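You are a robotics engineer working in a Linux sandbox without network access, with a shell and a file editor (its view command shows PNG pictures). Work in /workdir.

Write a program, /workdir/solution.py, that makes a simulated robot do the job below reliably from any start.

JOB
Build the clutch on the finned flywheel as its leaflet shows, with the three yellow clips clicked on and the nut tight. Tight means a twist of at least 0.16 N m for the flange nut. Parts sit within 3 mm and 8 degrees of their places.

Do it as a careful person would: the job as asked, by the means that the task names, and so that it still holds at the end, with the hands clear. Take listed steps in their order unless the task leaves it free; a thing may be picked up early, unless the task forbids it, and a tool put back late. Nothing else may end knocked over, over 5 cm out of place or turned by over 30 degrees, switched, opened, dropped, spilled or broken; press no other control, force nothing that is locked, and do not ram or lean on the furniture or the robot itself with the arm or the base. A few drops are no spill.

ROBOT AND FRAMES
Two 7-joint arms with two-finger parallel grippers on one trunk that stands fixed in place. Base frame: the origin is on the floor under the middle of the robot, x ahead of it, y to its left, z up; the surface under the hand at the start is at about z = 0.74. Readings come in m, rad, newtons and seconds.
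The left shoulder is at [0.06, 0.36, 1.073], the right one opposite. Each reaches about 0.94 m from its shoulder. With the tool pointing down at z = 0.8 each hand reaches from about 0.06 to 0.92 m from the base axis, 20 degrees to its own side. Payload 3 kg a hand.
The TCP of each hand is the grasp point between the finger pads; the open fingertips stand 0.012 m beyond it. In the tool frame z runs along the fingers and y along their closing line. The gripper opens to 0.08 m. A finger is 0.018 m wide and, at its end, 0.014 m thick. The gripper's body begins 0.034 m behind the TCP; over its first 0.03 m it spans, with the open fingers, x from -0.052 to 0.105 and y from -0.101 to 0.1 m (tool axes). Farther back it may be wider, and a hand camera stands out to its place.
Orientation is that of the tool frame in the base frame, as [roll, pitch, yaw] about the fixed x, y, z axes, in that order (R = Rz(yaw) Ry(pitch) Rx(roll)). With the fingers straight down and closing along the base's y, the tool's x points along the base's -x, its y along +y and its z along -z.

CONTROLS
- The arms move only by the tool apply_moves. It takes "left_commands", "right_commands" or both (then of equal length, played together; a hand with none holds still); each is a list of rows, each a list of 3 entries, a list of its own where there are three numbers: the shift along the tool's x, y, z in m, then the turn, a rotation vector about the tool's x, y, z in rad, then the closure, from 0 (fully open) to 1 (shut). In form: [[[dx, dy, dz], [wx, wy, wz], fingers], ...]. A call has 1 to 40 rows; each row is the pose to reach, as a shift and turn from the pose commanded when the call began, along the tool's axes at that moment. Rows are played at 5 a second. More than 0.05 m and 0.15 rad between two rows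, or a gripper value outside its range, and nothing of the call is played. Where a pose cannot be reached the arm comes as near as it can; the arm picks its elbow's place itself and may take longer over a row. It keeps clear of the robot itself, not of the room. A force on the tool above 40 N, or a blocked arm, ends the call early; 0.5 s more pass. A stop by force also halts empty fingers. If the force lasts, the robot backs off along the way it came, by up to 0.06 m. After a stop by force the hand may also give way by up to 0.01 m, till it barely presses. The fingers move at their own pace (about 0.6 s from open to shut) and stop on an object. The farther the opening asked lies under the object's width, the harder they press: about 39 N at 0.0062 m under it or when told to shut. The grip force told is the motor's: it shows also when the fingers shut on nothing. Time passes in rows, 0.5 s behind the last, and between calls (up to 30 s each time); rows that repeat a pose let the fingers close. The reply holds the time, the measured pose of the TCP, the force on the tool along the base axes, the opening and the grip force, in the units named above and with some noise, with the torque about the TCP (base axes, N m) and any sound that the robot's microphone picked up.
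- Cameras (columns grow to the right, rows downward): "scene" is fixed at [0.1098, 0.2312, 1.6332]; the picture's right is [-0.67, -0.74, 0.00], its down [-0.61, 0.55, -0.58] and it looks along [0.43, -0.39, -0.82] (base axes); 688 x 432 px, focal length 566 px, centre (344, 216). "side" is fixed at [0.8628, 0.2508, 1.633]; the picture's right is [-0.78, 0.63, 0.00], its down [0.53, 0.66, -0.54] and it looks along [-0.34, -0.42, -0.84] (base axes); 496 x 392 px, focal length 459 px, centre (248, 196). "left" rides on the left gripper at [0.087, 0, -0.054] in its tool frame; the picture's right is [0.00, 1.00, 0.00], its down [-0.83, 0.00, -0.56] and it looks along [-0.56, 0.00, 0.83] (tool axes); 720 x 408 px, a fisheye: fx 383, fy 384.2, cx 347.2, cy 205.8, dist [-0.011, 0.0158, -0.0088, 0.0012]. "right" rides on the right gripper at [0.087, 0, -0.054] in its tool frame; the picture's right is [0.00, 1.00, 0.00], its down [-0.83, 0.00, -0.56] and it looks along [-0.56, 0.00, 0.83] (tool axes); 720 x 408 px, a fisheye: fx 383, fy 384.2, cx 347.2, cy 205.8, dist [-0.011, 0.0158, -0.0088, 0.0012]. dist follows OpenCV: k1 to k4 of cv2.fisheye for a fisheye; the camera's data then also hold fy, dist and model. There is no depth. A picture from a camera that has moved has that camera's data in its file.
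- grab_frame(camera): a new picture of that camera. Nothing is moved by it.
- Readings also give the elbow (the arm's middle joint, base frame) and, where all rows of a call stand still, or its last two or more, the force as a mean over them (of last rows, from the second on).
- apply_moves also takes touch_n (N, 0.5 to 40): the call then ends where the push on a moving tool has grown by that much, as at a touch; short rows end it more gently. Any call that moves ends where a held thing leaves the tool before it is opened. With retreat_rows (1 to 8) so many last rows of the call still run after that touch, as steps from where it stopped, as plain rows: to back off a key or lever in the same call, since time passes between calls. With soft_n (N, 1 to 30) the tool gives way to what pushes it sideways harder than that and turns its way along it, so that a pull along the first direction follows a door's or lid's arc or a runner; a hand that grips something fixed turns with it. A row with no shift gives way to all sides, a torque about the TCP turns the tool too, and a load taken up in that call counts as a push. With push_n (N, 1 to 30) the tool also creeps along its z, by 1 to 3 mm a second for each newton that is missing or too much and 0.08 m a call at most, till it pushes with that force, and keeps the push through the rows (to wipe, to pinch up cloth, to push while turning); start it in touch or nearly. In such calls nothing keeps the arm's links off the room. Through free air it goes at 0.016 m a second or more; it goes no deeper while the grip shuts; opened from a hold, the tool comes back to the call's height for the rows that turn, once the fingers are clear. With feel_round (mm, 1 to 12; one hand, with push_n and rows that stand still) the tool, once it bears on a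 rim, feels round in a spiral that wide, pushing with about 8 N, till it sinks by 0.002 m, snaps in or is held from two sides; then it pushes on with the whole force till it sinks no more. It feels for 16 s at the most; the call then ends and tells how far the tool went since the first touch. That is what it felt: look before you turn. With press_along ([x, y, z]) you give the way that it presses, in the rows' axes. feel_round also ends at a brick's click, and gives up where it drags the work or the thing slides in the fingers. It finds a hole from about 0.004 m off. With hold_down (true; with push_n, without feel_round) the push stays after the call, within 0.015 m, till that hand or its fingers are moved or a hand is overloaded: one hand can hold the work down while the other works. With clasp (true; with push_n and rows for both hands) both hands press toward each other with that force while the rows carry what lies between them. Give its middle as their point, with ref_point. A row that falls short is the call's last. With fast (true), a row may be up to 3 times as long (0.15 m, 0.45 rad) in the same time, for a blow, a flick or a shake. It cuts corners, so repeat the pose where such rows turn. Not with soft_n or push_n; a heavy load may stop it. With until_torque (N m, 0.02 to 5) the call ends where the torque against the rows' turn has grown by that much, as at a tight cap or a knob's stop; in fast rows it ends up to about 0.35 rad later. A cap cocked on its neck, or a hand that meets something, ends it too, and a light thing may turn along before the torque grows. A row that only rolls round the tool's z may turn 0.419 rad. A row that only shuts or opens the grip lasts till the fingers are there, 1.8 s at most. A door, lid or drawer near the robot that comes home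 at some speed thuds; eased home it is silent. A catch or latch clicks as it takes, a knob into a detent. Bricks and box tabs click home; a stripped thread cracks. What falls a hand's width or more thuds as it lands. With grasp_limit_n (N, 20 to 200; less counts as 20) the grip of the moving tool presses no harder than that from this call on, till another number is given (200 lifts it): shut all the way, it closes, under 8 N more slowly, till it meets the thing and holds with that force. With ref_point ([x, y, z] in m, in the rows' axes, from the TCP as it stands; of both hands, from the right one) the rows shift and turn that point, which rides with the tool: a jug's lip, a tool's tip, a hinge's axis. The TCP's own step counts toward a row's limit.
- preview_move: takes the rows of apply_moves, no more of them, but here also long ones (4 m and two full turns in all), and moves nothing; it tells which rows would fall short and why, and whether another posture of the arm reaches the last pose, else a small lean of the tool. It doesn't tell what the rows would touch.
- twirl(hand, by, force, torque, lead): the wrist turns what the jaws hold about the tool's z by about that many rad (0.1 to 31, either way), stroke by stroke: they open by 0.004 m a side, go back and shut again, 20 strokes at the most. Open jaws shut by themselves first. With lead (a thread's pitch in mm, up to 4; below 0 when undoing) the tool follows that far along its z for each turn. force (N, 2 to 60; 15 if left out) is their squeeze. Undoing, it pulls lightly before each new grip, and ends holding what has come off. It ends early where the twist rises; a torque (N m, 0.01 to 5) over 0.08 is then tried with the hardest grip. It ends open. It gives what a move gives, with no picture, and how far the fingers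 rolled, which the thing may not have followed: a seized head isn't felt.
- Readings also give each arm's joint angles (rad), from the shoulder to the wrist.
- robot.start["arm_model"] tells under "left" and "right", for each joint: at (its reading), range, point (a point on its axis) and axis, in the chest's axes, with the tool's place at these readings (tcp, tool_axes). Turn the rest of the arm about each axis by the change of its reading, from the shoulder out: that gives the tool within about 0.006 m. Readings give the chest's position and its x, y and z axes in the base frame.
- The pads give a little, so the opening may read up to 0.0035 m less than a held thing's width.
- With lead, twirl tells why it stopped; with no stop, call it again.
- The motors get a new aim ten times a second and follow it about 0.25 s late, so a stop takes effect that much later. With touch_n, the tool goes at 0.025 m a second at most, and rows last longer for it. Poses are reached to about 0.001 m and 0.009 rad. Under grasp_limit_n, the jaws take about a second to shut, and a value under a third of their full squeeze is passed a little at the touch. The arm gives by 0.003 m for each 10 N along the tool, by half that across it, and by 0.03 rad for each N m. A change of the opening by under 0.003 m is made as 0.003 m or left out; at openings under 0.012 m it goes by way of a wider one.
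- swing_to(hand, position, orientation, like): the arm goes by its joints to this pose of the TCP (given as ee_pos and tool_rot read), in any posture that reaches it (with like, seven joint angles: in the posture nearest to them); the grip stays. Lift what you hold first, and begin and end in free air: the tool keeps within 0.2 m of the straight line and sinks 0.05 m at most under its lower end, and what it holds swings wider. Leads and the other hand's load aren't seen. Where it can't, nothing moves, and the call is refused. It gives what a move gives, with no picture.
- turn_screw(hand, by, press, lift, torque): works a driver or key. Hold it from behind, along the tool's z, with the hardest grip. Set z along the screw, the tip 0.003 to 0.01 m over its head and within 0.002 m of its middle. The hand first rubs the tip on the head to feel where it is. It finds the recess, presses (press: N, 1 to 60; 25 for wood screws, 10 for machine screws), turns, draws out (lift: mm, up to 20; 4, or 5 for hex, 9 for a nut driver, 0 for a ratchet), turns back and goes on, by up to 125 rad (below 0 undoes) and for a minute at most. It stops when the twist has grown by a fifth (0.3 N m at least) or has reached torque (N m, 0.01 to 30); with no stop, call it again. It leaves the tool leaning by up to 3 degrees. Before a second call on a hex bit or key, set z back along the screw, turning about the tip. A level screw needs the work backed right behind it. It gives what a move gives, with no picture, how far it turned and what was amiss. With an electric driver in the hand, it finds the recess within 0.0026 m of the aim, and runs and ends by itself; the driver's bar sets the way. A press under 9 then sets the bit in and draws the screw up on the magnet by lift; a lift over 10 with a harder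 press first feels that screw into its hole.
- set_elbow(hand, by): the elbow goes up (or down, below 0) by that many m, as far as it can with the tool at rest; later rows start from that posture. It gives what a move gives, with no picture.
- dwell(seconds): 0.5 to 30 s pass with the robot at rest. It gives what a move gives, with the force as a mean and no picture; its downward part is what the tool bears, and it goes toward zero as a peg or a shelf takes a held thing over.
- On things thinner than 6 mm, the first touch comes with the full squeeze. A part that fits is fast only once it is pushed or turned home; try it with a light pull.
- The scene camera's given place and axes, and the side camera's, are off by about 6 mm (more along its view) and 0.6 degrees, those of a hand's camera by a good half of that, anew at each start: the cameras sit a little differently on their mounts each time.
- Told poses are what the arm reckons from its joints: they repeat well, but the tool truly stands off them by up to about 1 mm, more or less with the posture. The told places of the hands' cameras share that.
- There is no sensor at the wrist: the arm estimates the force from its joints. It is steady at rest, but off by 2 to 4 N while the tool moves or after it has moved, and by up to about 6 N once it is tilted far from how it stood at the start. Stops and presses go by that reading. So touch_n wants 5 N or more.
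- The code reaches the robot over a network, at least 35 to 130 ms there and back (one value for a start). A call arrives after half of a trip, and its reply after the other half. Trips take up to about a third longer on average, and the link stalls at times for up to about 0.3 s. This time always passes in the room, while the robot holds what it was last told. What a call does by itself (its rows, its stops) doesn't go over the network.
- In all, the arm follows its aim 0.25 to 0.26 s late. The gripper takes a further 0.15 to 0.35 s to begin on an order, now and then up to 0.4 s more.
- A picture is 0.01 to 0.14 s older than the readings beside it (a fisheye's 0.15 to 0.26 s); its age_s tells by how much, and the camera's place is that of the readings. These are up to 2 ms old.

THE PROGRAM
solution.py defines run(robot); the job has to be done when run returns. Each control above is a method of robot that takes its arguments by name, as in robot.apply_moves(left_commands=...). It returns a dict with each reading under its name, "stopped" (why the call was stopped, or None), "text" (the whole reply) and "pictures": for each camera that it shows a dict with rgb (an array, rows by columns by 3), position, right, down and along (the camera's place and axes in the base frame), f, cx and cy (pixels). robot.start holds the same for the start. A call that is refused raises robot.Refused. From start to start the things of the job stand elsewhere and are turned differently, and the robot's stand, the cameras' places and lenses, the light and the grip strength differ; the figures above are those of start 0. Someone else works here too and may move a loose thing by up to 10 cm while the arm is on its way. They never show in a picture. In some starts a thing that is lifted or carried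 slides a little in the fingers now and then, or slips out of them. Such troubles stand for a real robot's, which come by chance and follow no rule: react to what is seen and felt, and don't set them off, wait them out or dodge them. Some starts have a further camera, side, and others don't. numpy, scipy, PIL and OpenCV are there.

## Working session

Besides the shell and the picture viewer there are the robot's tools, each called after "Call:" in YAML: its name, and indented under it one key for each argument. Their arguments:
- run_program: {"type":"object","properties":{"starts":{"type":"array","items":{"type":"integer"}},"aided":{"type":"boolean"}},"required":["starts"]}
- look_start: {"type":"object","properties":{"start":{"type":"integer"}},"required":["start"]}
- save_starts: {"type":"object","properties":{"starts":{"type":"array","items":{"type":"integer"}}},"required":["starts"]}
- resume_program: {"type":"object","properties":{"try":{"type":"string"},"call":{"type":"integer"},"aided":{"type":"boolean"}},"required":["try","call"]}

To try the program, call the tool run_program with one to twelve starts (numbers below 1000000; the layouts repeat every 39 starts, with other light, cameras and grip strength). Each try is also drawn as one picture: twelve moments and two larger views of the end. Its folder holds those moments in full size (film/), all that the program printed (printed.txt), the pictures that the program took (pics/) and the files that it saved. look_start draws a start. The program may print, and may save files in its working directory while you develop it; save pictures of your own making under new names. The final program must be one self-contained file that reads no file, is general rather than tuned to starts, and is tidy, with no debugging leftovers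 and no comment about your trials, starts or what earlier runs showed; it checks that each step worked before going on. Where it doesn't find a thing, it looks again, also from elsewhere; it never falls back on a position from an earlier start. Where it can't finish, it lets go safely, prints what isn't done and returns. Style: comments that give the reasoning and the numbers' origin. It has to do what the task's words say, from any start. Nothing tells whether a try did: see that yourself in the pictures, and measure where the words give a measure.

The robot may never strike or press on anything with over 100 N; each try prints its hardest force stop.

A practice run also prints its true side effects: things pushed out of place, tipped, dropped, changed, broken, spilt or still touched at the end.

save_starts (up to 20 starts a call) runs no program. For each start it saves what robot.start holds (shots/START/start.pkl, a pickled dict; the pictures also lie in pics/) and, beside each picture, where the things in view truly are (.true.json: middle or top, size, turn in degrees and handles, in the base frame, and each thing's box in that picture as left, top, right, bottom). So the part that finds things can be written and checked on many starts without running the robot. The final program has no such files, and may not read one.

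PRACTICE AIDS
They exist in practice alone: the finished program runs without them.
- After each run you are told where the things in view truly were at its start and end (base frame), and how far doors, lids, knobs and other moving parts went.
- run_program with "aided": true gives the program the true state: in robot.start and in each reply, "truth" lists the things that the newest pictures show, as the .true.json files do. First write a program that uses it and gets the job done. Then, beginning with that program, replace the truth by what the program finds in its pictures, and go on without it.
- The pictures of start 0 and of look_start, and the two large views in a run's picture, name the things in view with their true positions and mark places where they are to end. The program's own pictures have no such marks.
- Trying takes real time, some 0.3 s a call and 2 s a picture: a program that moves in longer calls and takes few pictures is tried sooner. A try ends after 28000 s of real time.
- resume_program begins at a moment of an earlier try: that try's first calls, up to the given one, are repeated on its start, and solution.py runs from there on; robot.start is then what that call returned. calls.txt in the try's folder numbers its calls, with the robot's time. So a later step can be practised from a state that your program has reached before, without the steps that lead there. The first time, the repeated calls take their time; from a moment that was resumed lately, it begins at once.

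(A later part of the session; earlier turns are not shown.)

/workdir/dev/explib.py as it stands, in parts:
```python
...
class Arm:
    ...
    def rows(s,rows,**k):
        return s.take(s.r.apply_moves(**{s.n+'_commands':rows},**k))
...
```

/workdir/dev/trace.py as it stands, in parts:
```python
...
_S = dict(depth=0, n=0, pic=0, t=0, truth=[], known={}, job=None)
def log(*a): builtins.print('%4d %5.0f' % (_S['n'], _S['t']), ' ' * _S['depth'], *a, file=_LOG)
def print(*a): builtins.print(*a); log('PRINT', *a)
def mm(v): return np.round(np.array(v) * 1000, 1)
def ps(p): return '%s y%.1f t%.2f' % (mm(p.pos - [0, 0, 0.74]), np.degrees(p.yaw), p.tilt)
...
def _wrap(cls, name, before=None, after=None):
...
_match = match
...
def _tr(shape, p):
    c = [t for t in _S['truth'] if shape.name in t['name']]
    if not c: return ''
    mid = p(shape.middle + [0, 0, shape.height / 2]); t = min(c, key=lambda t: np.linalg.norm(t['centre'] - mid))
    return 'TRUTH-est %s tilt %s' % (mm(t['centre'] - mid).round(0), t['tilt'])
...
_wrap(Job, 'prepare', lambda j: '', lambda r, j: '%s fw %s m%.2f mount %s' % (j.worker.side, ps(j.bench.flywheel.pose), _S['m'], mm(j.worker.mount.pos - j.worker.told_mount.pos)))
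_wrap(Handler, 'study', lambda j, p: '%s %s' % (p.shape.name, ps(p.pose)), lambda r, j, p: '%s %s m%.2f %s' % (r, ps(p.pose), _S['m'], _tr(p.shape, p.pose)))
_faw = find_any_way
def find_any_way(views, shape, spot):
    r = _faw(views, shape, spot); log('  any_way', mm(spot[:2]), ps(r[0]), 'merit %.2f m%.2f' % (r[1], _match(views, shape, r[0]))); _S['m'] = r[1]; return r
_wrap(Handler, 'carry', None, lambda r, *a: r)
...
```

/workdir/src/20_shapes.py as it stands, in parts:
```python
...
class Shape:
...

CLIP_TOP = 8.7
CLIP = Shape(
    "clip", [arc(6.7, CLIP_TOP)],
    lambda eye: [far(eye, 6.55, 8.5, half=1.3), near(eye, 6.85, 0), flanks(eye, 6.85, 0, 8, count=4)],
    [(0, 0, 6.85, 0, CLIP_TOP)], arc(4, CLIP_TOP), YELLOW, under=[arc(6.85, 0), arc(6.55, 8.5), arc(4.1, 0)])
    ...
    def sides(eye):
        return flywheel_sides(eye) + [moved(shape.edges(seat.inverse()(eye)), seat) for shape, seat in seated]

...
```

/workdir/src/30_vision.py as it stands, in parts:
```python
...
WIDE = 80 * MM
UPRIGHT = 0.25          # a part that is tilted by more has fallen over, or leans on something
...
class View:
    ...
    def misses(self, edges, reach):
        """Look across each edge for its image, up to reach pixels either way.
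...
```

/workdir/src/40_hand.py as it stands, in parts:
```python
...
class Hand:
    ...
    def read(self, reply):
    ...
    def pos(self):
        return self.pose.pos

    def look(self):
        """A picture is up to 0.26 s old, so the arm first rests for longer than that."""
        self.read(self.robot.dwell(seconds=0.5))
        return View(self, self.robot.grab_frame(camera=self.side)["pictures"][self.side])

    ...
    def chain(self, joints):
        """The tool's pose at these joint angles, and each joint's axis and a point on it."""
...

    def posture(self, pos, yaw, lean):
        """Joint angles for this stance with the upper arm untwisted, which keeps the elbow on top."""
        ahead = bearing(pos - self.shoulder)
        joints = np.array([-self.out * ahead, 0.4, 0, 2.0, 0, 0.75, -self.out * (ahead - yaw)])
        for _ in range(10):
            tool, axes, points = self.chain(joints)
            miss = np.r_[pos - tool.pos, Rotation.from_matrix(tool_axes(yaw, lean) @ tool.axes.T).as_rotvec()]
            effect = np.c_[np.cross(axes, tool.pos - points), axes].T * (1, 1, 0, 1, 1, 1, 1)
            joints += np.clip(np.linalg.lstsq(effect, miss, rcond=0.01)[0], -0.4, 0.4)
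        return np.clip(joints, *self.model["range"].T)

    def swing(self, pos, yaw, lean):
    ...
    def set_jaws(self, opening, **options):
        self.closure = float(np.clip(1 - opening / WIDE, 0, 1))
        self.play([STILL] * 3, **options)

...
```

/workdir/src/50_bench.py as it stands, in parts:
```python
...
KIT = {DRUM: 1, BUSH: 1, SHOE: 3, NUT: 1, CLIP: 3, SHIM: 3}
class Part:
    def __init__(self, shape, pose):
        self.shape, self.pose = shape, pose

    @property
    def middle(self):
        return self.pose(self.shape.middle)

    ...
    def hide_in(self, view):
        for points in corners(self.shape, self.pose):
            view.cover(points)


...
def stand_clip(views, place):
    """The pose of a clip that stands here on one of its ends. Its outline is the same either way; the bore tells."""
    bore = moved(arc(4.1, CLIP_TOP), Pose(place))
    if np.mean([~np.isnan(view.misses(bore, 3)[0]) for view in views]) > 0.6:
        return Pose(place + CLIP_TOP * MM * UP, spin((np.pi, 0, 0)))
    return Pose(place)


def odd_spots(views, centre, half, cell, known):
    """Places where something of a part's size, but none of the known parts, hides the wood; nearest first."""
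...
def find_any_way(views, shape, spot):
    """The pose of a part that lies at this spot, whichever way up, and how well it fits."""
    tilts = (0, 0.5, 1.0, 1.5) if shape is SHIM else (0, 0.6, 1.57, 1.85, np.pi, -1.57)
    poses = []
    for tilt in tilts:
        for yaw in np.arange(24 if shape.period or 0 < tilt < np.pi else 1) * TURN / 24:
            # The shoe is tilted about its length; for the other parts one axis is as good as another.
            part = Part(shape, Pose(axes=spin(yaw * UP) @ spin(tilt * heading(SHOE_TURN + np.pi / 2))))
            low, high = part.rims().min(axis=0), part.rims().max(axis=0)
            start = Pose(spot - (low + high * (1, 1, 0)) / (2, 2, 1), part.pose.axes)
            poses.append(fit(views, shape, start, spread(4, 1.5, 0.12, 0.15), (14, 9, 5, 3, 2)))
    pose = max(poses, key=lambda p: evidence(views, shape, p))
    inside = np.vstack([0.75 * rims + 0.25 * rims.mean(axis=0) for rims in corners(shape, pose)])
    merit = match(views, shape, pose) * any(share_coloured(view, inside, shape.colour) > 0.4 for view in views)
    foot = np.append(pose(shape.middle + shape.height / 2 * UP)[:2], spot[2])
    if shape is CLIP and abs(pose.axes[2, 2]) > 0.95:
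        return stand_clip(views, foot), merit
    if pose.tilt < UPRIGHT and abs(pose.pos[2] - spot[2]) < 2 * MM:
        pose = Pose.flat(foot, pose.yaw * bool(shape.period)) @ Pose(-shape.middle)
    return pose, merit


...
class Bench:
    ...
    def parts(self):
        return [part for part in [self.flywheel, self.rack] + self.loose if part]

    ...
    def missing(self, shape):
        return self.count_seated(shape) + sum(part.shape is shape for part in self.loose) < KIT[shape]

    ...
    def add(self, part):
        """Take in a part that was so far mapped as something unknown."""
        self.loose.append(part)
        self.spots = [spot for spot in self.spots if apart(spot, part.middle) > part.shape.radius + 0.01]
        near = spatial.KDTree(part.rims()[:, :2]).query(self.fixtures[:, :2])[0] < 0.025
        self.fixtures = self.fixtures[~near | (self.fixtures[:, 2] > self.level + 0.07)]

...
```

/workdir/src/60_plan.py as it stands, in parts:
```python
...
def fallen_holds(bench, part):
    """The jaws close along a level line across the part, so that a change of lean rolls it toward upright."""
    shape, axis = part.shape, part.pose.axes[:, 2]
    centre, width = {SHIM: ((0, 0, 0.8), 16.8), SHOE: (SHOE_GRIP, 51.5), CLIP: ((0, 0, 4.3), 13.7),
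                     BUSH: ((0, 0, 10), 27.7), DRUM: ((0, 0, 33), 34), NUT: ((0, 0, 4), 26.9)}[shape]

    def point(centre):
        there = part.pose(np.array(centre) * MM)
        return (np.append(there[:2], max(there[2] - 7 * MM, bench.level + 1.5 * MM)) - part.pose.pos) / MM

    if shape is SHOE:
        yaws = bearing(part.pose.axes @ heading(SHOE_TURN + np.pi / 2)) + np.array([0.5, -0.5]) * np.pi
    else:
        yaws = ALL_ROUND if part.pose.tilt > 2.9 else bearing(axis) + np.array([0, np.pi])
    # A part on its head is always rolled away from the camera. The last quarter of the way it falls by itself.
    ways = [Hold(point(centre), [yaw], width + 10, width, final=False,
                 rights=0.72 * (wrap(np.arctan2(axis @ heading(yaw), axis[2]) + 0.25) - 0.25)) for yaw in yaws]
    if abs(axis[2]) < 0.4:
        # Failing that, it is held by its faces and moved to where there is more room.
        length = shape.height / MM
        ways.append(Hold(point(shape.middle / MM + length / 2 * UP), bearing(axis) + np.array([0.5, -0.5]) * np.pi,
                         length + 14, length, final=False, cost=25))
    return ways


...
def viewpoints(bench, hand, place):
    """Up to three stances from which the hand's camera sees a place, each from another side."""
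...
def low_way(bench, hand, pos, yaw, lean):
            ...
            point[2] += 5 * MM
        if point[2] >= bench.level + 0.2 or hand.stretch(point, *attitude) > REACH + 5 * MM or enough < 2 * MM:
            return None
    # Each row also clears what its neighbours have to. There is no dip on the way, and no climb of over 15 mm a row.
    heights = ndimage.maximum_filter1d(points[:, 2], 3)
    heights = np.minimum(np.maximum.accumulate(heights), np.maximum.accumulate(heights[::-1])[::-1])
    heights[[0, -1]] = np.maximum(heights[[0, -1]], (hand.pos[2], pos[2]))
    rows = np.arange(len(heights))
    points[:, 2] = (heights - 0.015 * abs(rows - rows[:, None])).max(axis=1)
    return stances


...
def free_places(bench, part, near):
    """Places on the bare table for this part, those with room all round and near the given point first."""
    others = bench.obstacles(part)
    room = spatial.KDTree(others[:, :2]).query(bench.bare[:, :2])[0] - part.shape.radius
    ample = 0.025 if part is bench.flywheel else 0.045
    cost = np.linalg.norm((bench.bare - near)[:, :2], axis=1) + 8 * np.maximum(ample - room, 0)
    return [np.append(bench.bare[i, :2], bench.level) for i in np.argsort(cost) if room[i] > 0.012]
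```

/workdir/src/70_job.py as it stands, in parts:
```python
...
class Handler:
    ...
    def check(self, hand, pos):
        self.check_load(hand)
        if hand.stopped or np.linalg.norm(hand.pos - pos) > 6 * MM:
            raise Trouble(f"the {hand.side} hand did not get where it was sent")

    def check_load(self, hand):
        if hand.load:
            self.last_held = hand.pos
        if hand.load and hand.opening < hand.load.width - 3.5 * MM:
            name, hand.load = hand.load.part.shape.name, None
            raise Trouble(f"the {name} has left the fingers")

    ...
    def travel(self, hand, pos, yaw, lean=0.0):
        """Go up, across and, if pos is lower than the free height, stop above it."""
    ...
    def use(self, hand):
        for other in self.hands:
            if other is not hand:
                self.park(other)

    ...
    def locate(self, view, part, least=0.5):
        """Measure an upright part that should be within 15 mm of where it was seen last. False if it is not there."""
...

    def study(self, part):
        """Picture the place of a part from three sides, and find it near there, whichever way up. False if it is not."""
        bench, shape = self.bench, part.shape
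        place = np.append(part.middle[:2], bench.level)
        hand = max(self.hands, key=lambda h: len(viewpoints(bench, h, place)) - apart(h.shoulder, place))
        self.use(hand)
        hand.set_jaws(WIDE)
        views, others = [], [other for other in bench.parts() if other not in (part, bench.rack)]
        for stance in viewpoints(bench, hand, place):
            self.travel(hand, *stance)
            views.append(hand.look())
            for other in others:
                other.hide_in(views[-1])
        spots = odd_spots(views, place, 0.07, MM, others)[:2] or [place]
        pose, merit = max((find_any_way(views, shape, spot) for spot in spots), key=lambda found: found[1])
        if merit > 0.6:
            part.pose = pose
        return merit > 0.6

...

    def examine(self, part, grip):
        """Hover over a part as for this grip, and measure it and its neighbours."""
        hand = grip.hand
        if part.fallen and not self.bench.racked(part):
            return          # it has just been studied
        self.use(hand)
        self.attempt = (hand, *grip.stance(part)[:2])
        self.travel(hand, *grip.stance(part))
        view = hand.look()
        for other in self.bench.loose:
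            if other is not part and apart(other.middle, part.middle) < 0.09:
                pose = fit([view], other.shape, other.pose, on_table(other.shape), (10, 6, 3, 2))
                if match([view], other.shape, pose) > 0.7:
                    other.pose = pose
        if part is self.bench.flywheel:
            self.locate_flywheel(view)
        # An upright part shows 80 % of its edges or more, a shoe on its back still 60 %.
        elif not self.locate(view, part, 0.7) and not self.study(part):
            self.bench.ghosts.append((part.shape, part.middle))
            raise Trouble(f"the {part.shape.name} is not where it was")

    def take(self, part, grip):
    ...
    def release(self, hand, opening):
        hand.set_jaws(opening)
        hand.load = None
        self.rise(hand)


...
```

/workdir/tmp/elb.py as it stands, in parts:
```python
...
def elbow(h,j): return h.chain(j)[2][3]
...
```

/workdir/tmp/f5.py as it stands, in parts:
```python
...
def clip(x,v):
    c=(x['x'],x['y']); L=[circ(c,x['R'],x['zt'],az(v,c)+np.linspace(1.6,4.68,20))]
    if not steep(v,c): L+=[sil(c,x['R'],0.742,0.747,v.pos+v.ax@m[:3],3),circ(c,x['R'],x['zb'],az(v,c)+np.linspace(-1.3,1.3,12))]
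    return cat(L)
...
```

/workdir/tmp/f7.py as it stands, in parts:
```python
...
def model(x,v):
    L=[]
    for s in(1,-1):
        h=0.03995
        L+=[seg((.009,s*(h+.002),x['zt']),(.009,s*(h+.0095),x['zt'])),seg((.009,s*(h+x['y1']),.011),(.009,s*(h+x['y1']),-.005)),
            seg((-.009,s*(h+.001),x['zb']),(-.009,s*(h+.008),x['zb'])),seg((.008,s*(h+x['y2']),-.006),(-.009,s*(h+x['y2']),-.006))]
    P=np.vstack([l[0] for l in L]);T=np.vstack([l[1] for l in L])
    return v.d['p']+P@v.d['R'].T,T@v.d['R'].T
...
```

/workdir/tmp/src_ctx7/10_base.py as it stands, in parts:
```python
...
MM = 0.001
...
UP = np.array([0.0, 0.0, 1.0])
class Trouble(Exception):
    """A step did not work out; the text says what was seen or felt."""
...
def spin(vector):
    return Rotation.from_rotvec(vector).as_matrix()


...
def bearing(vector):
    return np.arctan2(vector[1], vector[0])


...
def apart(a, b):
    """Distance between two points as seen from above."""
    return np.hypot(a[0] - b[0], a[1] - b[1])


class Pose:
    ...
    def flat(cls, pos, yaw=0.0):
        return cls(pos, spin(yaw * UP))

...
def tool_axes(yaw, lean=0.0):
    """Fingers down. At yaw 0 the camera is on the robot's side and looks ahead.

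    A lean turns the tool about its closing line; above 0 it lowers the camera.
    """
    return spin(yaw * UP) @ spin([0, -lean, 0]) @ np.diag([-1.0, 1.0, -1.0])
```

```bash
cd /workdir && cp -r src tmp/src_ctx8a && python3 - <<'E'
import re
def sub(f,a,b,n=1):
    s=open(f).read(); assert s.count(a)>=1,(f,a); assert n!=1 or s.count(a)==1,(f,a,s.count(a)); open(f,'w').write(s.replace(a,b))
sub('src/40_hand.py','''    def posture(self, pos, yaw, lean):
        """Joint angles for this stance with the upper arm untwisted, which keeps the elbow on top."""
        ahead = bearing(pos - self.shoulder)
        joints = np.array([-self.out * ahead, 0.4, 0, 2.0, 0, 0.75, -self.out * (ahead - yaw)])
        for _ in range(10):
            tool, axes, points = self.chain(joints)
            miss = np.r_[pos - tool.pos, Rotation.from_matrix(tool_axes(yaw, lean) @ tool.axes.T).as_rotvec()]
            effect = np.c_[np.cross(axes, tool.pos - points), axes].T * (1, 1, 0, 1, 1, 1, 1)
            joints += np.clip(np.linalg.lstsq(effect, miss, rcond=0.01)[0], -0.4, 0.4)
        return np.clip(joints, *self.model["range"].T)
''','''    def toward(self, joints, pos, yaw, lean, free=1):
        """Joint angles that are nearer to this stance, by the least motion of the free joints."""
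        tool, axes, points = self.chain(joints)
        miss = np.r_[pos - tool.pos, Rotation.from_matrix(tool_axes(yaw, lean) @ tool.axes.T).as_rotvec()]
        effect = np.c_[np.cross(axes, tool.pos - points), axes].T * free
        return joints + np.clip(np.linalg.lstsq(effect, miss, rcond=0.01)[0], -0.4, 0.4)

    def posture(self, pos, yaw, lean):
        """Joint angles for this stance with the upper arm untwisted, which keeps the elbow on top."""
        ahead = bearing(pos - self.shoulder)
        joints = np.array([-self.out * ahead, 0.4, 0, 2.0, 0, 0.75, -self.out * (ahead - yaw)])
        for _ in range(10):
            joints = self.toward(joints, pos, yaw, lean, free=(1, 1, 0, 1, 1, 1, 1))
        return np.clip(joints, *self.model["range"].T)

    def elbow_stays_in(self, stances):
        """In rows all joints share a turn of the tool, which swings the elbow by 30 mm for each rad.

        The wall stands 0.17 m beside the shoulder and the forearm takes 0.11 m of that.
        """
        joints, most = self.joints, max(self.out * (self.elbow[1] - self.shoulder[1]), 0.035) + 5 * MM
        for stance in stances:
            joints = self.toward(joints, *stance)
            if self.out * (self.chain(joints)[2][3, 1] - self.shoulder[1]) > most:
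                return False
        return True
''')
sub('src/60_plan.py','''    points[:, 2] = (heights - 0.015 * abs(rows - rows[:, None])).max(axis=1)
    return stances
''','''    points[:, 2] = (heights - 0.015 * abs(rows - rows[:, None])).max(axis=1)
    return stances if hand.elbow_stays_in(stances) else None
''')
sub('src/60_plan.py','final=False, cost=25))','final=False, cost=60))')
sub('src/60_plan.py','''    ample = 0.025 if part is bench.flywheel else 0.045
''','''    # A fallen part may have to be rolled once more, with the camera down beside it.
    ample = 0.025 if part is bench.flywheel else 0.13 if part.fallen else 0.045
''')
sub('src/50_bench.py','''        self.shape, self.pose = shape, pose

    @property
    def middle(self):''','''        self.shape, self.pose = shape, pose
        self.axis = UP          # where its axis pointed when a hand last let go of it

    @property
    def middle(self):''')
s=open('src/70_job.py').read()
a=s.index('    def study(self, part):'); b=s.index('    def examine(self, part, grip):')
s=s[:a]+'''    def study(self, place, shapes, but=None):
        """Picture a place from three sides. Returns a part of one of these shapes that lies near it, any way up, or None."""
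        bench, place = self.bench, np.append(place[:2], self.bench.level)
        hand = max(self.hands, key=lambda h: len(viewpoints(bench, h, place)) - apart(h.shoulder, place))
        self.use(hand)
        hand.set_jaws(WIDE)
        views, others = [], [other for other in bench.parts() if other not in (but, bench.rack)]
        for stance in viewpoints(bench, hand, place):
            self.travel(hand, *stance)
            views.append(hand.look())
            for other in others:
                other.hide_in(views[-1])
        spots = odd_spots(views, place, 0.07, MM, others)[:2] or [place]
        part, merit = max((find_any_way(views, shape, spot) for shape in shapes for spot in spots),
                          key=lambda found: found[1])
        # The right shape scores 0.6 or more, a wrong one under 0.4.
        return part if merit > 0.5 else None

    def find_again(self, part):
        found = self.study(part.middle, [part.shape], part)
        if not found:
            self.bench.ghosts.append((part.shape, part.middle))
            raise Trouble(f"the {part.shape.name} is not where it was")
        part.pose, axis = found.pose, found.pose.axes[:, 2]
        # The ends of a lying clip look alike. If it was put down lying, it still points the same way.
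        if part.shape is CLIP and abs(axis[2]) < 0.5 and axis @ part.axis < 0:
            part.pose = part.pose @ CLIP_FLIPPED

    def find_fallen(self):
        """Study the places where something unknown lies, for as long as a part is missing."""
        bench, studied = self.bench, []
        for spot in sorted(bench.spots, key=lambda spot: apart(spot, self.last_held)):
            shapes = list(filter(bench.missing, KIT))
            if shapes and len(studied) < 6 and all(apart(spot, other) > 0.025 for other in studied):
                studied.append(spot)
                if part := self.study(spot, shapes):
                    bench.add(part)

'''+s[b:]
open('src/70_job.py','w').write(s)
sub('src/70_job.py','''        elif not self.locate(view, part, 0.7) and not self.study(part):
            self.bench.ghosts.append((part.shape, part.middle))
            raise Trouble(f"the {part.shape.name} is not where it was")
''','''        elif not self.locate(view, part, 0.7):
            self.find_again(part)
''')
sub('src/70_job.py','''                    self.check_load(hand)
                    self.release(hand, opening)
''','''                    self.check_load(hand)
                    part.axis = (hand.pose @ load.held).axes[:, 2]
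                    self.release(hand, opening)
''')
sub('src/50_bench.py','''    """The pose of a part that lies at this spot, whichever way up, and how well it fits."""''','''    """The part as it lies at this spot, whichever way up, and how well it fits."""''')
sub('src/50_bench.py','''        return stand_clip(views, foot), merit
    if pose.tilt < UPRIGHT and abs(pose.pos[2] - spot[2]) < 2 * MM:
        pose = Pose.flat(foot, pose.yaw * bool(shape.period)) @ Pose(-shape.middle)
    return pose, merit
''','''        pose = stand_clip(views, foot)
    elif pose.tilt < UPRIGHT and abs(pose.pos[2] - spot[2]) < 2 * MM:
        pose = Pose.flat(foot, pose.yaw * bool(shape.period)) @ Pose(-shape.middle)
    return Part(shape, pose), merit
''')
sub('src/50_bench.py','''    if np.mean([~np.isnan(view.misses(bore, 3)[0]) for view in views]) > 0.6:
        return Pose(place + CLIP_TOP * MM * UP, spin((np.pi, 0, 0)))
    return Pose(place)
''','''    bore_up = np.mean([~np.isnan(view.misses(bore, 3)[0]) for view in views]) > 0.6
    return Pose(place) @ CLIP_FLIPPED if bore_up else Pose(place)
''')
sub('src/20_shapes.py','''CLIP_TOP = 8.7
''','''CLIP_TOP = 8.7
CLIP_FLIPPED = Pose(CLIP_TOP * MM * UP, spin((np.pi, 0, 0)))
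''')
sub('src/50_bench.py','''        self.spots = [spot for spot in self.spots if apart(spot, part.middle) > part.shape.radius + 0.01]
''','')
sub('dev/trace.py',"""_wrap(Handler, 'study', lambda j, p: '%s %s' % (p.shape.name, ps(p.pose)), lambda r, j, p: '%s %s m%.2f %s' % (r, ps(p.pose), _S['m'], _tr(p.shape, p.pose)))""",
"""_wrap(Handler, 'study', lambda j, pl, sh, *a: '%s %s' % ([s.name for s in sh], mm(pl[:2])), lambda p, *a: p and '%s %s ax %s %s' % (p.shape.name, ps(p.pose), p.pose.axes[:, 2].round(2), _tr(p.shape, p.pose)))""")
sub('dev/trace.py',"""log('  any_way', mm(spot[:2]), ps(r[0]), 'merit %.2f m%.2f' % (r[1], _match(views, shape, r[0]))); _S['m'] = r[1]; return r""",
"""log('  any_way', shape.name, mm(spot[:2]), ps(r[0].pose), 'merit %.2f m%.2f' % (r[1], _match(views, shape, r[0].pose))); _S['m'] = r[1]; return r""")
E
dev/build.sh dev/trace.py && cat tmp/lay.py | head -30; python3 - <<'E'
tried=[0,1,39,40,41,42,43,44,46,48,52,55,57,58,60,63,66,68,74]
print(sorted(set(t%39 for t in tried)))
E
```

```text
import json,glob,numpy as np
np.set_printoptions(suppress=True,linewidth=200)
def things(s):
    out={}
    for f in glob.glob(f'/workdir/shots/{s}/pics/*.true.json'):
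        for t in json.load(open(f))['things']: out[(t['name'],tuple(t['centre']))]=t
    return list(out.values())
if __name__=='__main__':
  for s in range(39):
    T=things(s); g=lambda n:[t for t in T if t['name']==n]
    cap=sorted(g('valve cap'),key=lambda t:t['centre'][1]); 
    f=g('finned flywheel')[0]['centre']; r=lambda c,y:round(np.hypot(c[0]-0.06,c[1]-y),2)
    sh=sorted(g('copper shim'),key=lambda t:t['centre'][1])
    print(s,'fw',f[:2],r(f,-0.36),r(f,0.36),'dx',round(cap[0]['centre'][0]-0.595,3) if cap else None,'|',[(t['centre'][0],t['centre'][1],int(t['centre'][2]*1000-740),t['tilt']) for t in sh],r(sh[0]['centre'],-0.36) if sh else '',r(sh[-1]['centre'],0.36) if sh else '')
[0, 1, 2, 3, 4, 5, 7, 9, 13, 16, 18, 19, 21, 24, 27, 29, 35]
```

Call:
run_program:
  starts: [84,86,88,89,90,92]

```text
start 84: the program ran to its end; ended at 1025 s after 801 calls; force stops 0; side effects: none; picture: runs/039_start84/film.png
truly, at the start (base frame, m): finned flywheel middle [0.628, -0.126, 0.776], turned 160.0 degrees; copper shim middle [0.595, 0.086, 0.756], turned -90.0 degrees; clutch shoe middle [0.454, 0.073, 0.746], turned -43.0 degrees; copper shim middle [0.6, 0.04, 0.756], turned -94.0 degrees; clutch shoe middle [0.747, 0.074, 0.746], turned 28.0 degrees; copper shim middle [0.595, -0.006, 0.756], turned -90.0 degrees; clutch shoe middle [0.672, 0.071, 0.746], turned -47.0 degrees; bronze bush middle [0.431, -0.325, 0.756], turned 162.0 degrees; clutch drum middle [0.637, -0.429, 0.76], turned -36.0 degrees; pivot clip middle [0.76, -0.108, 0.744], turned 178.0 degrees; pivot clip middle [0.552, -0.223, 0.744], turned -34.0 degrees; pivot clip middle [0.533, -0.121, 0.744], turned 170.0 degrees; flange nut middle [0.618, -0.327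, 0.747], turned -78.0 degrees; valve cap middle [0.595, 0.281, 0.751], turned -90.0 degrees; inlet strainer middle [0.68, 0.32, 0.766], turned -90.0 degrees; air chamber middle [0.76, 0.32, 0.777], turned -90.0 degrees
truly, at the end (base frame, m): finned flywheel middle [0.563, -0.149, 0.776], turned 145.0 degrees; copper shim middle [0.548, -0.17, 0.761], turned -148.0 degrees; clutch shoe middle [0.564, -0.171, 0.768], turned -125.0 degrees; copper shim middle [0.553, -0.126, 0.761], turned -158.0 degrees; clutch shoe middle [0.583, -0.136, 0.768], turned -7.0 degrees; copper shim middle [0.588, -0.151, 0.761], turned 85.0 degrees; clutch shoe middle [0.543, -0.138, 0.768], turned 116.0 degrees; bronze bush middle [0.563, -0.149, 0.786], turned 172.0 degrees; clutch drum middle [0.564, -0.148, 0.782], turned 52.0 degrees; pivot clip middle [0.548, -0.169, 0.778], turned -133.0 degrees; pivot clip middle [0.552, -0.126, 0.78], turned -177.0 degrees; pivot clip middle [0.588, -0.151, 0.778], turned -22.0 degrees; flange nut middle [0.563, -0.149, 0.809], turned 70.0 degrees; valve cap middle [0.595, 0.353, 0.751], turned -90.0 degrees; valve cap middle [0.595, 0.425, 0.751], turned -90.0 degrees; valve cap middle [0.595, 0.281, 0.751], turned -90.0 degrees
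Setback 1: the shim has left the fingers.
Setback 2: the shoe would not go on.
Setback 3: the shoe has left the fingers.
Setback 4: the flywheel is not where it was.
The clutch is built.

start 86: the program ran to its end; ended at 795 s after 630 calls; force stops 0; side effects: none; picture: runs/039_start86/film.png
truly, at the start (base frame, m): finned flywheel middle [0.575, -0.166, 0.776], turned 106.0 degrees; copper shim middle [0.595, 0.036, 0.756], turned -90.0 degrees; clutch shoe middle [0.687, -0.193, 0.746], turned 105.0 degrees; copper shim middle [0.591, 0.004, 0.747], turned -90.0 degrees; clutch shoe middle [0.72, -0.006, 0.746], turned -174.0 degrees; copper shim middle [0.598, -0.056, 0.756], turned -89.0 degrees; clutch shoe middle [0.58, -0.355, 0.746], turned 72.0 degrees; bronze bush middle [0.724, -0.084, 0.756], turned 175.0 degrees; clutch drum middle [0.684, -0.448, 0.76], turned -41.0 degrees; pivot clip middle [0.734, -0.325, 0.744], turned 105.0 degrees; pivot clip middle [0.426, -0.397, 0.744], turned -108.0 degrees; pivot clip middle [0.643, -0.278, 0.744], turned 169.0 degrees; flange nut middle [0.728, -0.26, 0.747], turned 38.0 degrees; valve cap middle [0.595, 0.231, 0.751], turned -90.0 degrees; inlet strainer middle [0.68, 0.27, 0.766], turned -90.0 degrees; valve cap middle [0.595, 0.303, 0.751], turned -90.0 degrees
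truly, at the end (base frame, m): finned flywheel middle [0.567, -0.171, 0.776], turned 91.0 degrees; copper shim middle [0.579, -0.149, 0.761], turned -174.0 degrees; clutch shoe middle [0.564, -0.149, 0.768], turned 62.0 degrees; copper shim middle [0.581, -0.193, 0.761], turned -36.0 degrees; clutch shoe middle [0.588, -0.18, 0.768], turned -58.0 degrees; copper shim middle [0.542, -0.172, 0.761], turned -23.0 degrees; clutch shoe middle [0.55, -0.186, 0.768], turned -179.0 degrees; bronze bush middle [0.568, -0.172, 0.786], turned 147.0 degrees; clutch drum middle [0.568, -0.172, 0.782], turned -23.0 degrees; pivot clip middle [0.581, -0.193, 0.778], turned -45.0 degrees; pivot clip middle [0.542, -0.172, 0.778], turned -169.0 degrees; flange nut middle [0.567, -0.171, 0.809], turned -169.0 degrees; valve cap middle [0.595, 0.375, 0.751], turned -90.0 degrees; valve cap middle [0.595, 0.303, 0.751], turned -90.0 degrees; valve cap middle [0.595, 0.231, 0.751], turned -90.0 degrees; sealing ring middle [0.68, 0.365, 0.757], turned -90.0 degrees
Setback 1: the shim has left the fingers.
The clutch is built.

start 88: the program ran to its end; ended at 1859 s after 1319 calls; force stops 0; side effects: none; picture: runs/039_start88/film.png
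truly, at the start (base frame, m): finned flywheel middle [0.643, -0.252, 0.776], turned -13.0 degrees; copper shim middle [0.595, -0.014, 0.756], turned -90.0 degrees; clutch shoe middle [0.435, -0.32, 0.746], turned -53.0 degrees; copper shim middle [0.6, -0.041, 0.747], turned -73.0 degrees; clutch shoe middle [0.718, -0.053, 0.746], turned 59.0 degrees; copper shim middle [0.59, -0.104, 0.756], turned -90.0 degrees; clutch shoe middle [0.451, 0.008, 0.746], turned 5.0 degrees; bronze bush middle [0.735, -0.354, 0.756], turned 70.0 degrees; clutch drum middle [0.688, -0.435, 0.76], turned 95.0 degrees; pivot clip middle [0.759, -0.453, 0.744], turned -111.0 degrees; pivot clip middle [0.532, -0.207, 0.744], turned 172.0 degrees; pivot clip middle [0.669, -0.56, 0.744], turned -108.0 degrees; flange nut middle [0.604, -0.36, 0.747], turned 65.0 degrees; valve cap middle [0.595, 0.181, 0.751], turned -90.0 degrees; valve cap middle [0.595, 0.253, 0.751], turned -90.0 degrees; inlet strainer middle [0.68, 0.22, 0.766], turned -90.0 degrees
truly, at the end (base frame, m): finned flywheel middle [0.646, -0.25, 0.776], turned -13.0 degrees; copper shim middle [0.651, -0.225, 0.761], turned -172.0 degrees; clutch shoe middle [0.632, -0.269, 0.768], turned -164.0 degrees; copper shim middle [0.664, -0.268, 0.761], turned -18.0 degrees; clutch shoe middle [0.635, -0.229, 0.768], turned 76.0 degrees; copper shim middle [0.621, -0.258, 0.761], turned -74.0 degrees; clutch shoe middle [0.667, -0.252, 0.768], turned -42.0 degrees; bronze bush middle [0.735, -0.354, 0.756], turned 70.0 degrees; clutch drum middle [0.688, -0.435, 0.76], turned 95.0 degrees; pivot clip middle [0.759, -0.453, 0.744], turned -111.0 degrees; pivot clip middle [0.532, -0.207, 0.744], turned 172.0 degrees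; pivot clip middle [0.669, -0.56, 0.744], turned -108.0 degrees; flange nut middle [0.604, -0.36, 0.747], turned 65.0 degrees; valve cap middle [0.595, 0.325, 0.751], turned -90.0 degrees; valve cap middle [0.595, 0.253, 0.751], turned -90.0 degrees; valve cap middle [0.595, 0.181, 0.751], turned -90.0 degrees
Setback 1: a clip was not to be seen on the table.
  return _methods._mean(a, axis=axis, dtype=dtype,
  ret = ret.dtype.type(ret / rcount)
Setback 2: a clip was not to be seen on the table.
Setback 3: a clip was not to be seen on the table.
Setback 4: a clip was not to be seen on the table.
Setback 5: a clip was not to be seen on the table.
Setback 6: a clip was not to be seen on the table.
Setback 7: a clip was not to be seen on the table.
Setback 8: a clip was not to be seen on the table.
Setback 9: a clip was not to be seen on the table.
Setback 10: a clip was not to be seen on the table.
Setback 11: a clip was not to be seen on the table.
Setback 12: a clip was not to be seen on the table.
Given up, as a clip was not to be seen on the table. Not done: 3 x clip, 1 x bush, 1 x drum, 1 x nut.

start 89: the program ran to its end; ended at 1113 s after 940 calls; force stops 0; side effects: none; picture: runs/039_start89/film.png
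truly, at the start (base frame, m): finned flywheel middle [0.719, -0.23, 0.776], turned 58.0 degrees; copper shim middle [0.644, 0.021, 0.747], turned -96.0 degrees; clutch shoe middle [0.544, -0.088, 0.746], turned 114.0 degrees; copper shim middle [0.645, -0.01, 0.756], turned -90.0 degrees; clutch shoe middle [0.59, -0.213, 0.746], turned -57.0 degrees; copper shim middle [0.645, -0.056, 0.756], turned -90.0 degrees; clutch shoe middle [0.76, -0.025, 0.746], turned 171.0 degrees; bronze bush middle [0.77, -0.089, 0.756], turned -82.0 degrees; clutch drum middle [0.707, -0.465, 0.76], turned 18.0 degrees; pivot clip middle [0.592, -0.154, 0.744], turned 3.0 degrees; pivot clip middle [0.621, -0.115, 0.744], turned 6.0 degrees; pivot clip middle [0.607, -0.469, 0.744], turned 155.0 degrees; flange nut middle [0.819, -0.343, 0.747], turned 72.0 degrees; valve cap middle [0.645, 0.231, 0.751], turned -90.0 degrees; valve cap middle [0.645, 0.303, 0.751], turned -90.0 degrees; inlet strainer middle [0.73, 0.27, 0.766], turned -90.0 degrees
truly, at the end (base frame, m): finned flywheel middle [0.587, -0.184, 0.776], turned 55.0 degrees; copper shim middle [0.586, -0.21, 0.761], turned -115.0 degrees; clutch shoe middle [0.565, -0.185, 0.768], turned 146.0 degrees; copper shim middle [0.567, -0.17, 0.761], turned -125.0 degrees; clutch shoe middle [0.598, -0.164, 0.768], turned 24.0 degrees; copper shim middle [0.61, -0.174, 0.761], turned 114.0 degrees; clutch shoe middle [0.6, -0.203, 0.768], turned -94.0 degrees; bronze bush middle [0.588, -0.184, 0.786], turned -103.0 degrees; clutch drum middle [0.588, -0.184, 0.782], turned 99.0 degrees; pivot clip middle [0.61, -0.173, 0.778], turned -171.0 degrees; pivot clip middle [0.566, -0.17, 0.778], turned -115.0 degrees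; pivot clip middle [0.585, -0.21, 0.778], turned -119.0 degrees; flange nut middle [0.657, -0.329, 0.747], turned -174.0 degrees; valve cap middle [0.645, 0.375, 0.751], turned -90.0 degrees; valve cap middle [0.645, 0.303, 0.751], turned -90.0 degrees; valve cap middle [0.645, 0.231, 0.751], turned -90.0 degrees
Setback 1: the flywheel is not where it was.
Setback 2: the flywheel is not where it was.
Setback 3: the flywheel is not where it was.
Setback 4: the flywheel is not where it was.
Setback 5: the flywheel is not where it was.
Setback 6: the flywheel is not where it was.
Setback 7: the flywheel is not where it was.
Setback 8: the flywheel is not where it was.
Setback 9: the flywheel is not where it was.
Setback 10: the flywheel is not where it was.
Setback 11: the flywheel is not where it was.
Setback 12: the flywheel is not where it was.
Given up, as the flywheel is not where it was. Not done: 1 x nut.

start 90: the program ran to its end; ended at 1066 s after 830 calls; force stops 2, the hardest at 40 N; side effects: none; picture: runs/039_start90/film.png
truly, at the start (base frame, m): finned flywheel middle [0.679, -0.15, 0.776], turned 166.0 degrees; copper shim middle [0.645, 0.086, 0.756], turned -90.0 degrees; clutch shoe middle [0.517, -0.109, 0.746], turned -90.0 degrees; copper shim middle [0.645, 0.04, 0.756], turned -90.0 degrees; clutch shoe middle [0.798, 0.14, 0.746], turned 160.0 degrees; copper shim middle [0.645, -0.006, 0.756], turned -90.0 degrees; clutch shoe middle [0.532, -0.192, 0.746], turned 56.0 degrees; bronze bush middle [0.55, -0.357, 0.756], turned -169.0 degrees; clutch drum middle [0.772, -0.451, 0.76], turned -157.0 degrees; pivot clip middle [0.828, -0.172, 0.744], turned -15.0 degrees; pivot clip middle [0.744, -0.362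, 0.744], turned 173.0 degrees; pivot clip middle [0.794, -0.009, 0.744], turned 45.0 degrees; flange nut middle [0.8, -0.235, 0.747], turned 149.0 degrees; valve cap middle [0.645, 0.281, 0.751], turned -90.0 degrees
truly, at the end (base frame, m): finned flywheel middle [0.558, -0.159, 0.776], turned 156.0 degrees; clutch shoe middle [0.537, -0.153, 0.768], turned 127.0 degrees; clutch shoe middle [0.564, -0.182, 0.768], turned -116.0 degrees; clutch shoe middle [0.575, -0.144, 0.768], turned 5.0 degrees; bronze bush middle [0.558, -0.159, 0.786], turned -156.0 degrees; clutch drum middle [0.559, -0.159, 0.782], turned -65.0 degrees; flange nut middle [0.558, -0.159, 0.809], turned -44.0 degrees; valve cap middle [0.645, 0.353, 0.751], turned -90.0 degrees; valve cap middle [0.645, 0.425, 0.751], turned -90.0 degrees; valve cap middle [0.645, 0.281, 0.751], turned -90.0 degrees
Setback 1: the flywheel is not where it was.
  return _methods._mean(a, axis=axis, dtype=dtype,
  ret = ret.dtype.type(ret / rcount)
Setback 2: the jaws closed to 42.8 mm on the drum.
Setback 3: the jaws did not meet the nut's flats.
Given up, as the rows must be a list of 1 to 40 entries. Not done: 1 x nut.

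start 92: the program ran to its end; ended at 822 s after 623 calls; force stops 1, the hardest at 41 N; side effects: none; picture: runs/039_start92/film.png
truly, at the start (base frame, m): finned flywheel middle [0.548, -0.263, 0.776], turned 144.0 degrees; copper shim middle [0.645, -0.014, 0.756], turned -90.0 degrees; clutch shoe middle [0.467, -0.154, 0.746], turned 1.0 degrees; copper shim middle [0.645, -0.06, 0.756], turned -90.0 degrees; clutch shoe middle [0.666, -0.257, 0.746], turned 22.0 degrees; copper shim middle [0.645, -0.106, 0.756], turned -90.0 degrees; clutch shoe middle [0.695, -0.181, 0.746], turned -24.0 degrees; bronze bush middle [0.785, -0.202, 0.756], turned -95.0 degrees; clutch drum middle [0.538, -0.45, 0.76], turned 93.0 degrees; pivot clip middle [0.762, -0.311, 0.744], turned -107.0 degrees; pivot clip middle [0.846, -0.431, 0.744], turned 29.0 degrees; pivot clip middle [0.644, -0.325, 0.744], turned -103.0 degrees; flange nut middle [0.704, -0.069, 0.747], turned -58.0 degrees; valve cap middle [0.645, 0.181, 0.751], turned -90.0 degrees; valve cap middle [0.645, 0.253, 0.751], turned -90.0 degrees
truly, at the end (base frame, m): finned flywheel middle [0.552, -0.268, 0.776], turned 130.0 degrees; copper shim middle [0.577, -0.276, 0.761], turned 70.0 degrees; clutch shoe middle [0.548, -0.29, 0.768], turned -140.0 degrees; copper shim middle [0.533, -0.284, 0.761], turned -50.0 degrees; clutch shoe middle [0.536, -0.252, 0.768], turned 100.0 degrees; copper shim middle [0.548, -0.243, 0.761], turned -170.0 degrees; clutch shoe middle [0.575, -0.261, 0.768], turned -21.0 degrees; bronze bush middle [0.552, -0.268, 0.786], turned -109.0 degrees; clutch drum middle [0.553, -0.268, 0.782], turned 100.0 degrees; pivot clip middle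 [0.533, -0.284, 0.778], turned -119.0 degrees; pivot clip middle [0.576, -0.276, 0.778], turned -159.0 degrees; pivot clip middle [0.548, -0.243, 0.778], turned 41.0 degrees; flange nut middle [0.552, -0.268, 0.809], turned 119.0 degrees; valve cap middle [0.645, 0.325, 0.751], turned -90.0 degrees; valve cap middle [0.645, 0.253, 0.751], turned -90.0 degrees; valve cap middle [0.645, 0.181, 0.751], turned -90.0 degrees
Setback 1: the nut has left the fingers.
The clutch is built.
```

```bash
cd /workdir; grep -n "mount ======== clip" -A45 runs/039_start84/log.txt | grep "lower\|find_on_seat\|push_n\|goal\|load clip\|mount" | sed 's/  */ /g' | cut -c1-210
```

```text
574: 491 600 mount ======== clip
588- 504 614 load clip [-0.2 -0.2 14.6] shift [-0.2 -0.2 -0.1] tilt 0.01 m1.00 
592- 507 622 load clip [-0.5 0.1 14.9] shift [-0.2 0.2 0.2] tilt 0.01 m1.00 
597- 510 625 load clip [-0.3 0.1 14.8] shift [ 0.1 0. -0.1] tilt 0.02 m1.00 
602- 514 628 load clip [-0.2 0.1 14.7] shift [ 0.1 -0. -0.1] tilt 0.01 m1.00 
607- 518 630 load clip [-0.1 0. 14.6] shift [ 0. -0. -0.] tilt 0.00 m1.00 
609- 518 630 line_up -> goal [ 648.5 -120.5 48.2] off [0.3 0. 9. ]
611- 519 633 lower -> 3.5
612- 520 636 . r [ 650. -119.8 45.9] o12.6 F [-7.3, -8.3, 27.3] Tz 0.08 e-364 {'push_n': 27} ['heard: snap']
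667: 575 702 mount ======== clip
681- 588 716 load clip [-0.5 -0. 14.1] shift [-0.3 -0. -0. ] tilt 0.00 m1.00 
685- 591 722 load clip [-0.7 0.1 14.3] shift [-0.2 0.1 0.2] tilt 0.01 m1.00 
690- 594 725 load clip [-0.5 0.1 14.1] shift [ 0.1 0. -0.1] tilt 0.01 m1.00 
692- 594 725 line_up -> goal [ 548.8 -120.1 47.9] off [-0.2 -0. 10.1]
694- 595 729 lower -> 1.0
695- 596 732 . r [ 549.2 -121.1 45.6] o12.6 F [-8.0, -9.1, 27.8] Tz 0.01 e-198 {'push_n': 27} 
697- 598 736 . r [ 549.4 -120.9 45.6] o12.6 F [-8.0, -9.0, 29.8] Tz -0.03 e-199 {'push_n': 30} 
705- 604 743 find_on_seat -> clip [-0.5 -0.3 0.8] y-0.0 t0.01 m0.67 
706: 604 743 mount ======== clip
720- 617 757 load clip [-0.2 0.1 13.9] shift [-0.4 0.1 -0. ] tilt 0.00 m1.00 
724- 620 762 load clip [-0.3 0. 13.9] shift [-0.1 -0. 0.1] tilt 0.00 m1.00 
729- 623 764 load clip [-0.2 -0. 13.9] shift [ 0.1 -0. -0.1] tilt 0.01 m1.00 
733- 626 766 load clip [-0.2 -0. 13.8] shift [ 0. -0. -0.] tilt 0.01 m1.00 
735- 626 766 line_up -> goal [ 557.4 -164. 47.4] off [ 0.1 0.2 10.7]
737- 627 769 lower -> 3.6
738- 628 772 . r [ 557.8 -163.2 45.7] o13.0 F [-7.9, -4.2, 28.6] Tz 0.01 e-319 {'push_n': 27} ['heard: snap']
746- 634 779 find_on_seat -> clip [-0.5 -0.2 0.2] y0.0 t0.01 m0.70 
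747- 634 779 mount ======== bush
```

```bash
cd /workdir && grep -n "Setback 1:" -B22 -A14 runs/039_start89/log.txt | sed 's/  */ /g' | cut -c1-190
```

```text
564- 440 540 look -> pic 104 yaw 3.07 lean 0.00 elbow [ 0.32 -0.31 1.26]
565- 440 540 load nut [-2.9 -0.1 18.4] shift [-0.5 -0. 0.3] tilt 0.03 m0.96 
566- 440 540 measure_flywheel -> [ 722.8 -229.2 0.3] y26.8 t0.00 m0.76
567- 441 541 . r [ 725.3 -230.1 94.2] o18.3 F [1.3, -0.2, 0.5] Tz -0.32 e-308 
568- 442 541 . r [ 725.9 -229. 94.1] o18.3 F [0.3, -0.6, 0.4] Tz -0.28 e-306 
569- 444 542 look -> pic 105 yaw 3.07 lean 0.00 elbow [ 0.32 -0.31 1.26]
570- 444 542 load nut [-3.1 -0.2 18.5] shift [-0.2 -0. 0.1] tilt 0.02 m0.94 
571- 444 542 measure_flywheel -> [ 722.8 -229.4 0.3] y26.9 t0.00 m0.73
572- 445 544 . r [ 725.4 -230. 94.9] o18.3 F [0.4, -0.7, 1.5] Tz -0.31 e-308 
573- 446 544 . r [ 726.3 -229. 94.5] o18.3 F [1.0, -1.7, 1.2] Tz -0.25 e-308 
574- 446 544 line_up -> goal [ 725.8 -229.7 80.8] off [ 0.5 0.7 13.7]
575- 447 546 . r [ 726.7 -229.7 89.8] o18.3 F [0.4, 0.1, 1.5] Tz -0.18 e-309 {'touch_n': 5} ['stopped in row 8 (right hand): the force on the tool changed by as much as was asked; the comman
576- 447 546 lower -> 9.0
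577- 448 550 . r [ 726.3 -229.7 89.8] o18.3 F [-1.8, -1.6, 2.9] Tz -0.33 e-194 
578- 449 551 . r [ 726.2 -229.6 88.7] o26.4 F [-0.6, -1.1, 1.0] Tz -0.31 e-194 
579- 450 552 . r [ 726.4 -229.6 97.1] o26.4 F [0.8, -0.5, 0.7] Tz -0.36 e-197 
580- 450 552 make_sure nut
581- 451 554 . r [ 510.1 -159.9 110.2] o26.4 F [1.0, 0.3, 2.8] Tz -0.24 e-297 swing 
582- 452 560 . r [ 510.2 -159.6 110.7] o26.4 F [1.9, -1.0, 1.5] Tz -0.19 e-298 swing 
583- 453 562 . r [ 708.5 -228.8 110.2] o26.4 F [0.8, -1.0, 0.5] Tz -0.14 e-307 swing 
584- 455 563 look -> pic 106 yaw 3.07 lean 0.00 elbow [ 0.31 -0.31 1.28]
585- 455 563 locate -> False flywheel [ 721.2 -228. 0.1] y26.8 t0.00 m0.06 
586: 455 563 PRINT Setback 1: the flywheel is not where it was.
587- 455 563 prepare 
588- 455 563 survey 
589- 456 568 . r [ 379.5 -360.4 309.7] o26.4 F [2.2, 0.7, 1.4] Tz -0.23 e-358 swing 
590- 457 569 . l [380.3 360.1 310. ] o80.0 F [-0.4, 0.0, -0.1] Tz -0.18 e360 
591- 458 571 . l [370.2 169.5 249.8] o80.0 F [-0.6, -0.5, -0.7] Tz 0.01 e391 swing 
592- 460 572 look -> pic 107 yaw 0.00 lean 0.00 elbow [0. 0.39 1.39]
593- 461 574 . l [510.1 170.1 250.1] o80.0 F [-0.8, -1.1, -0.6] Tz -0.09 e337 swing 
594- 463 575 look -> pic 108 yaw 0.00 lean -0.00 elbow [0.12 0.34 1.39]
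595- 464 576 . l [640.5 169.5 249.8] o80.0 F [-1.7, -1.5, -0.9] Tz -0.03 e309 swing 
596- 466 578 look -> pic 109 yaw 0.00 lean -0.00 elbow [0.22 0.31 1.36]
597- 467 579 . l [770. 170.4 249.9] o80.0 F [-1.8, -1.9, 0.5] Tz -0.03 e292 swing 
598- 469 580 look -> pic 110 yaw 0.00 lean -0.00 elbow [0.31 0.29 1.27]
599- 470 584 . l [380. 360.6 310.5] o80.0 F [-0.7, -1.7, 0.1] Tz 0.0 e360 swing 
600- 471 586 . r [ 379.7 -360.3 309.7] o80.0 F [1.0, 1.3, 1.3] Tz -0.17 e-359 
```

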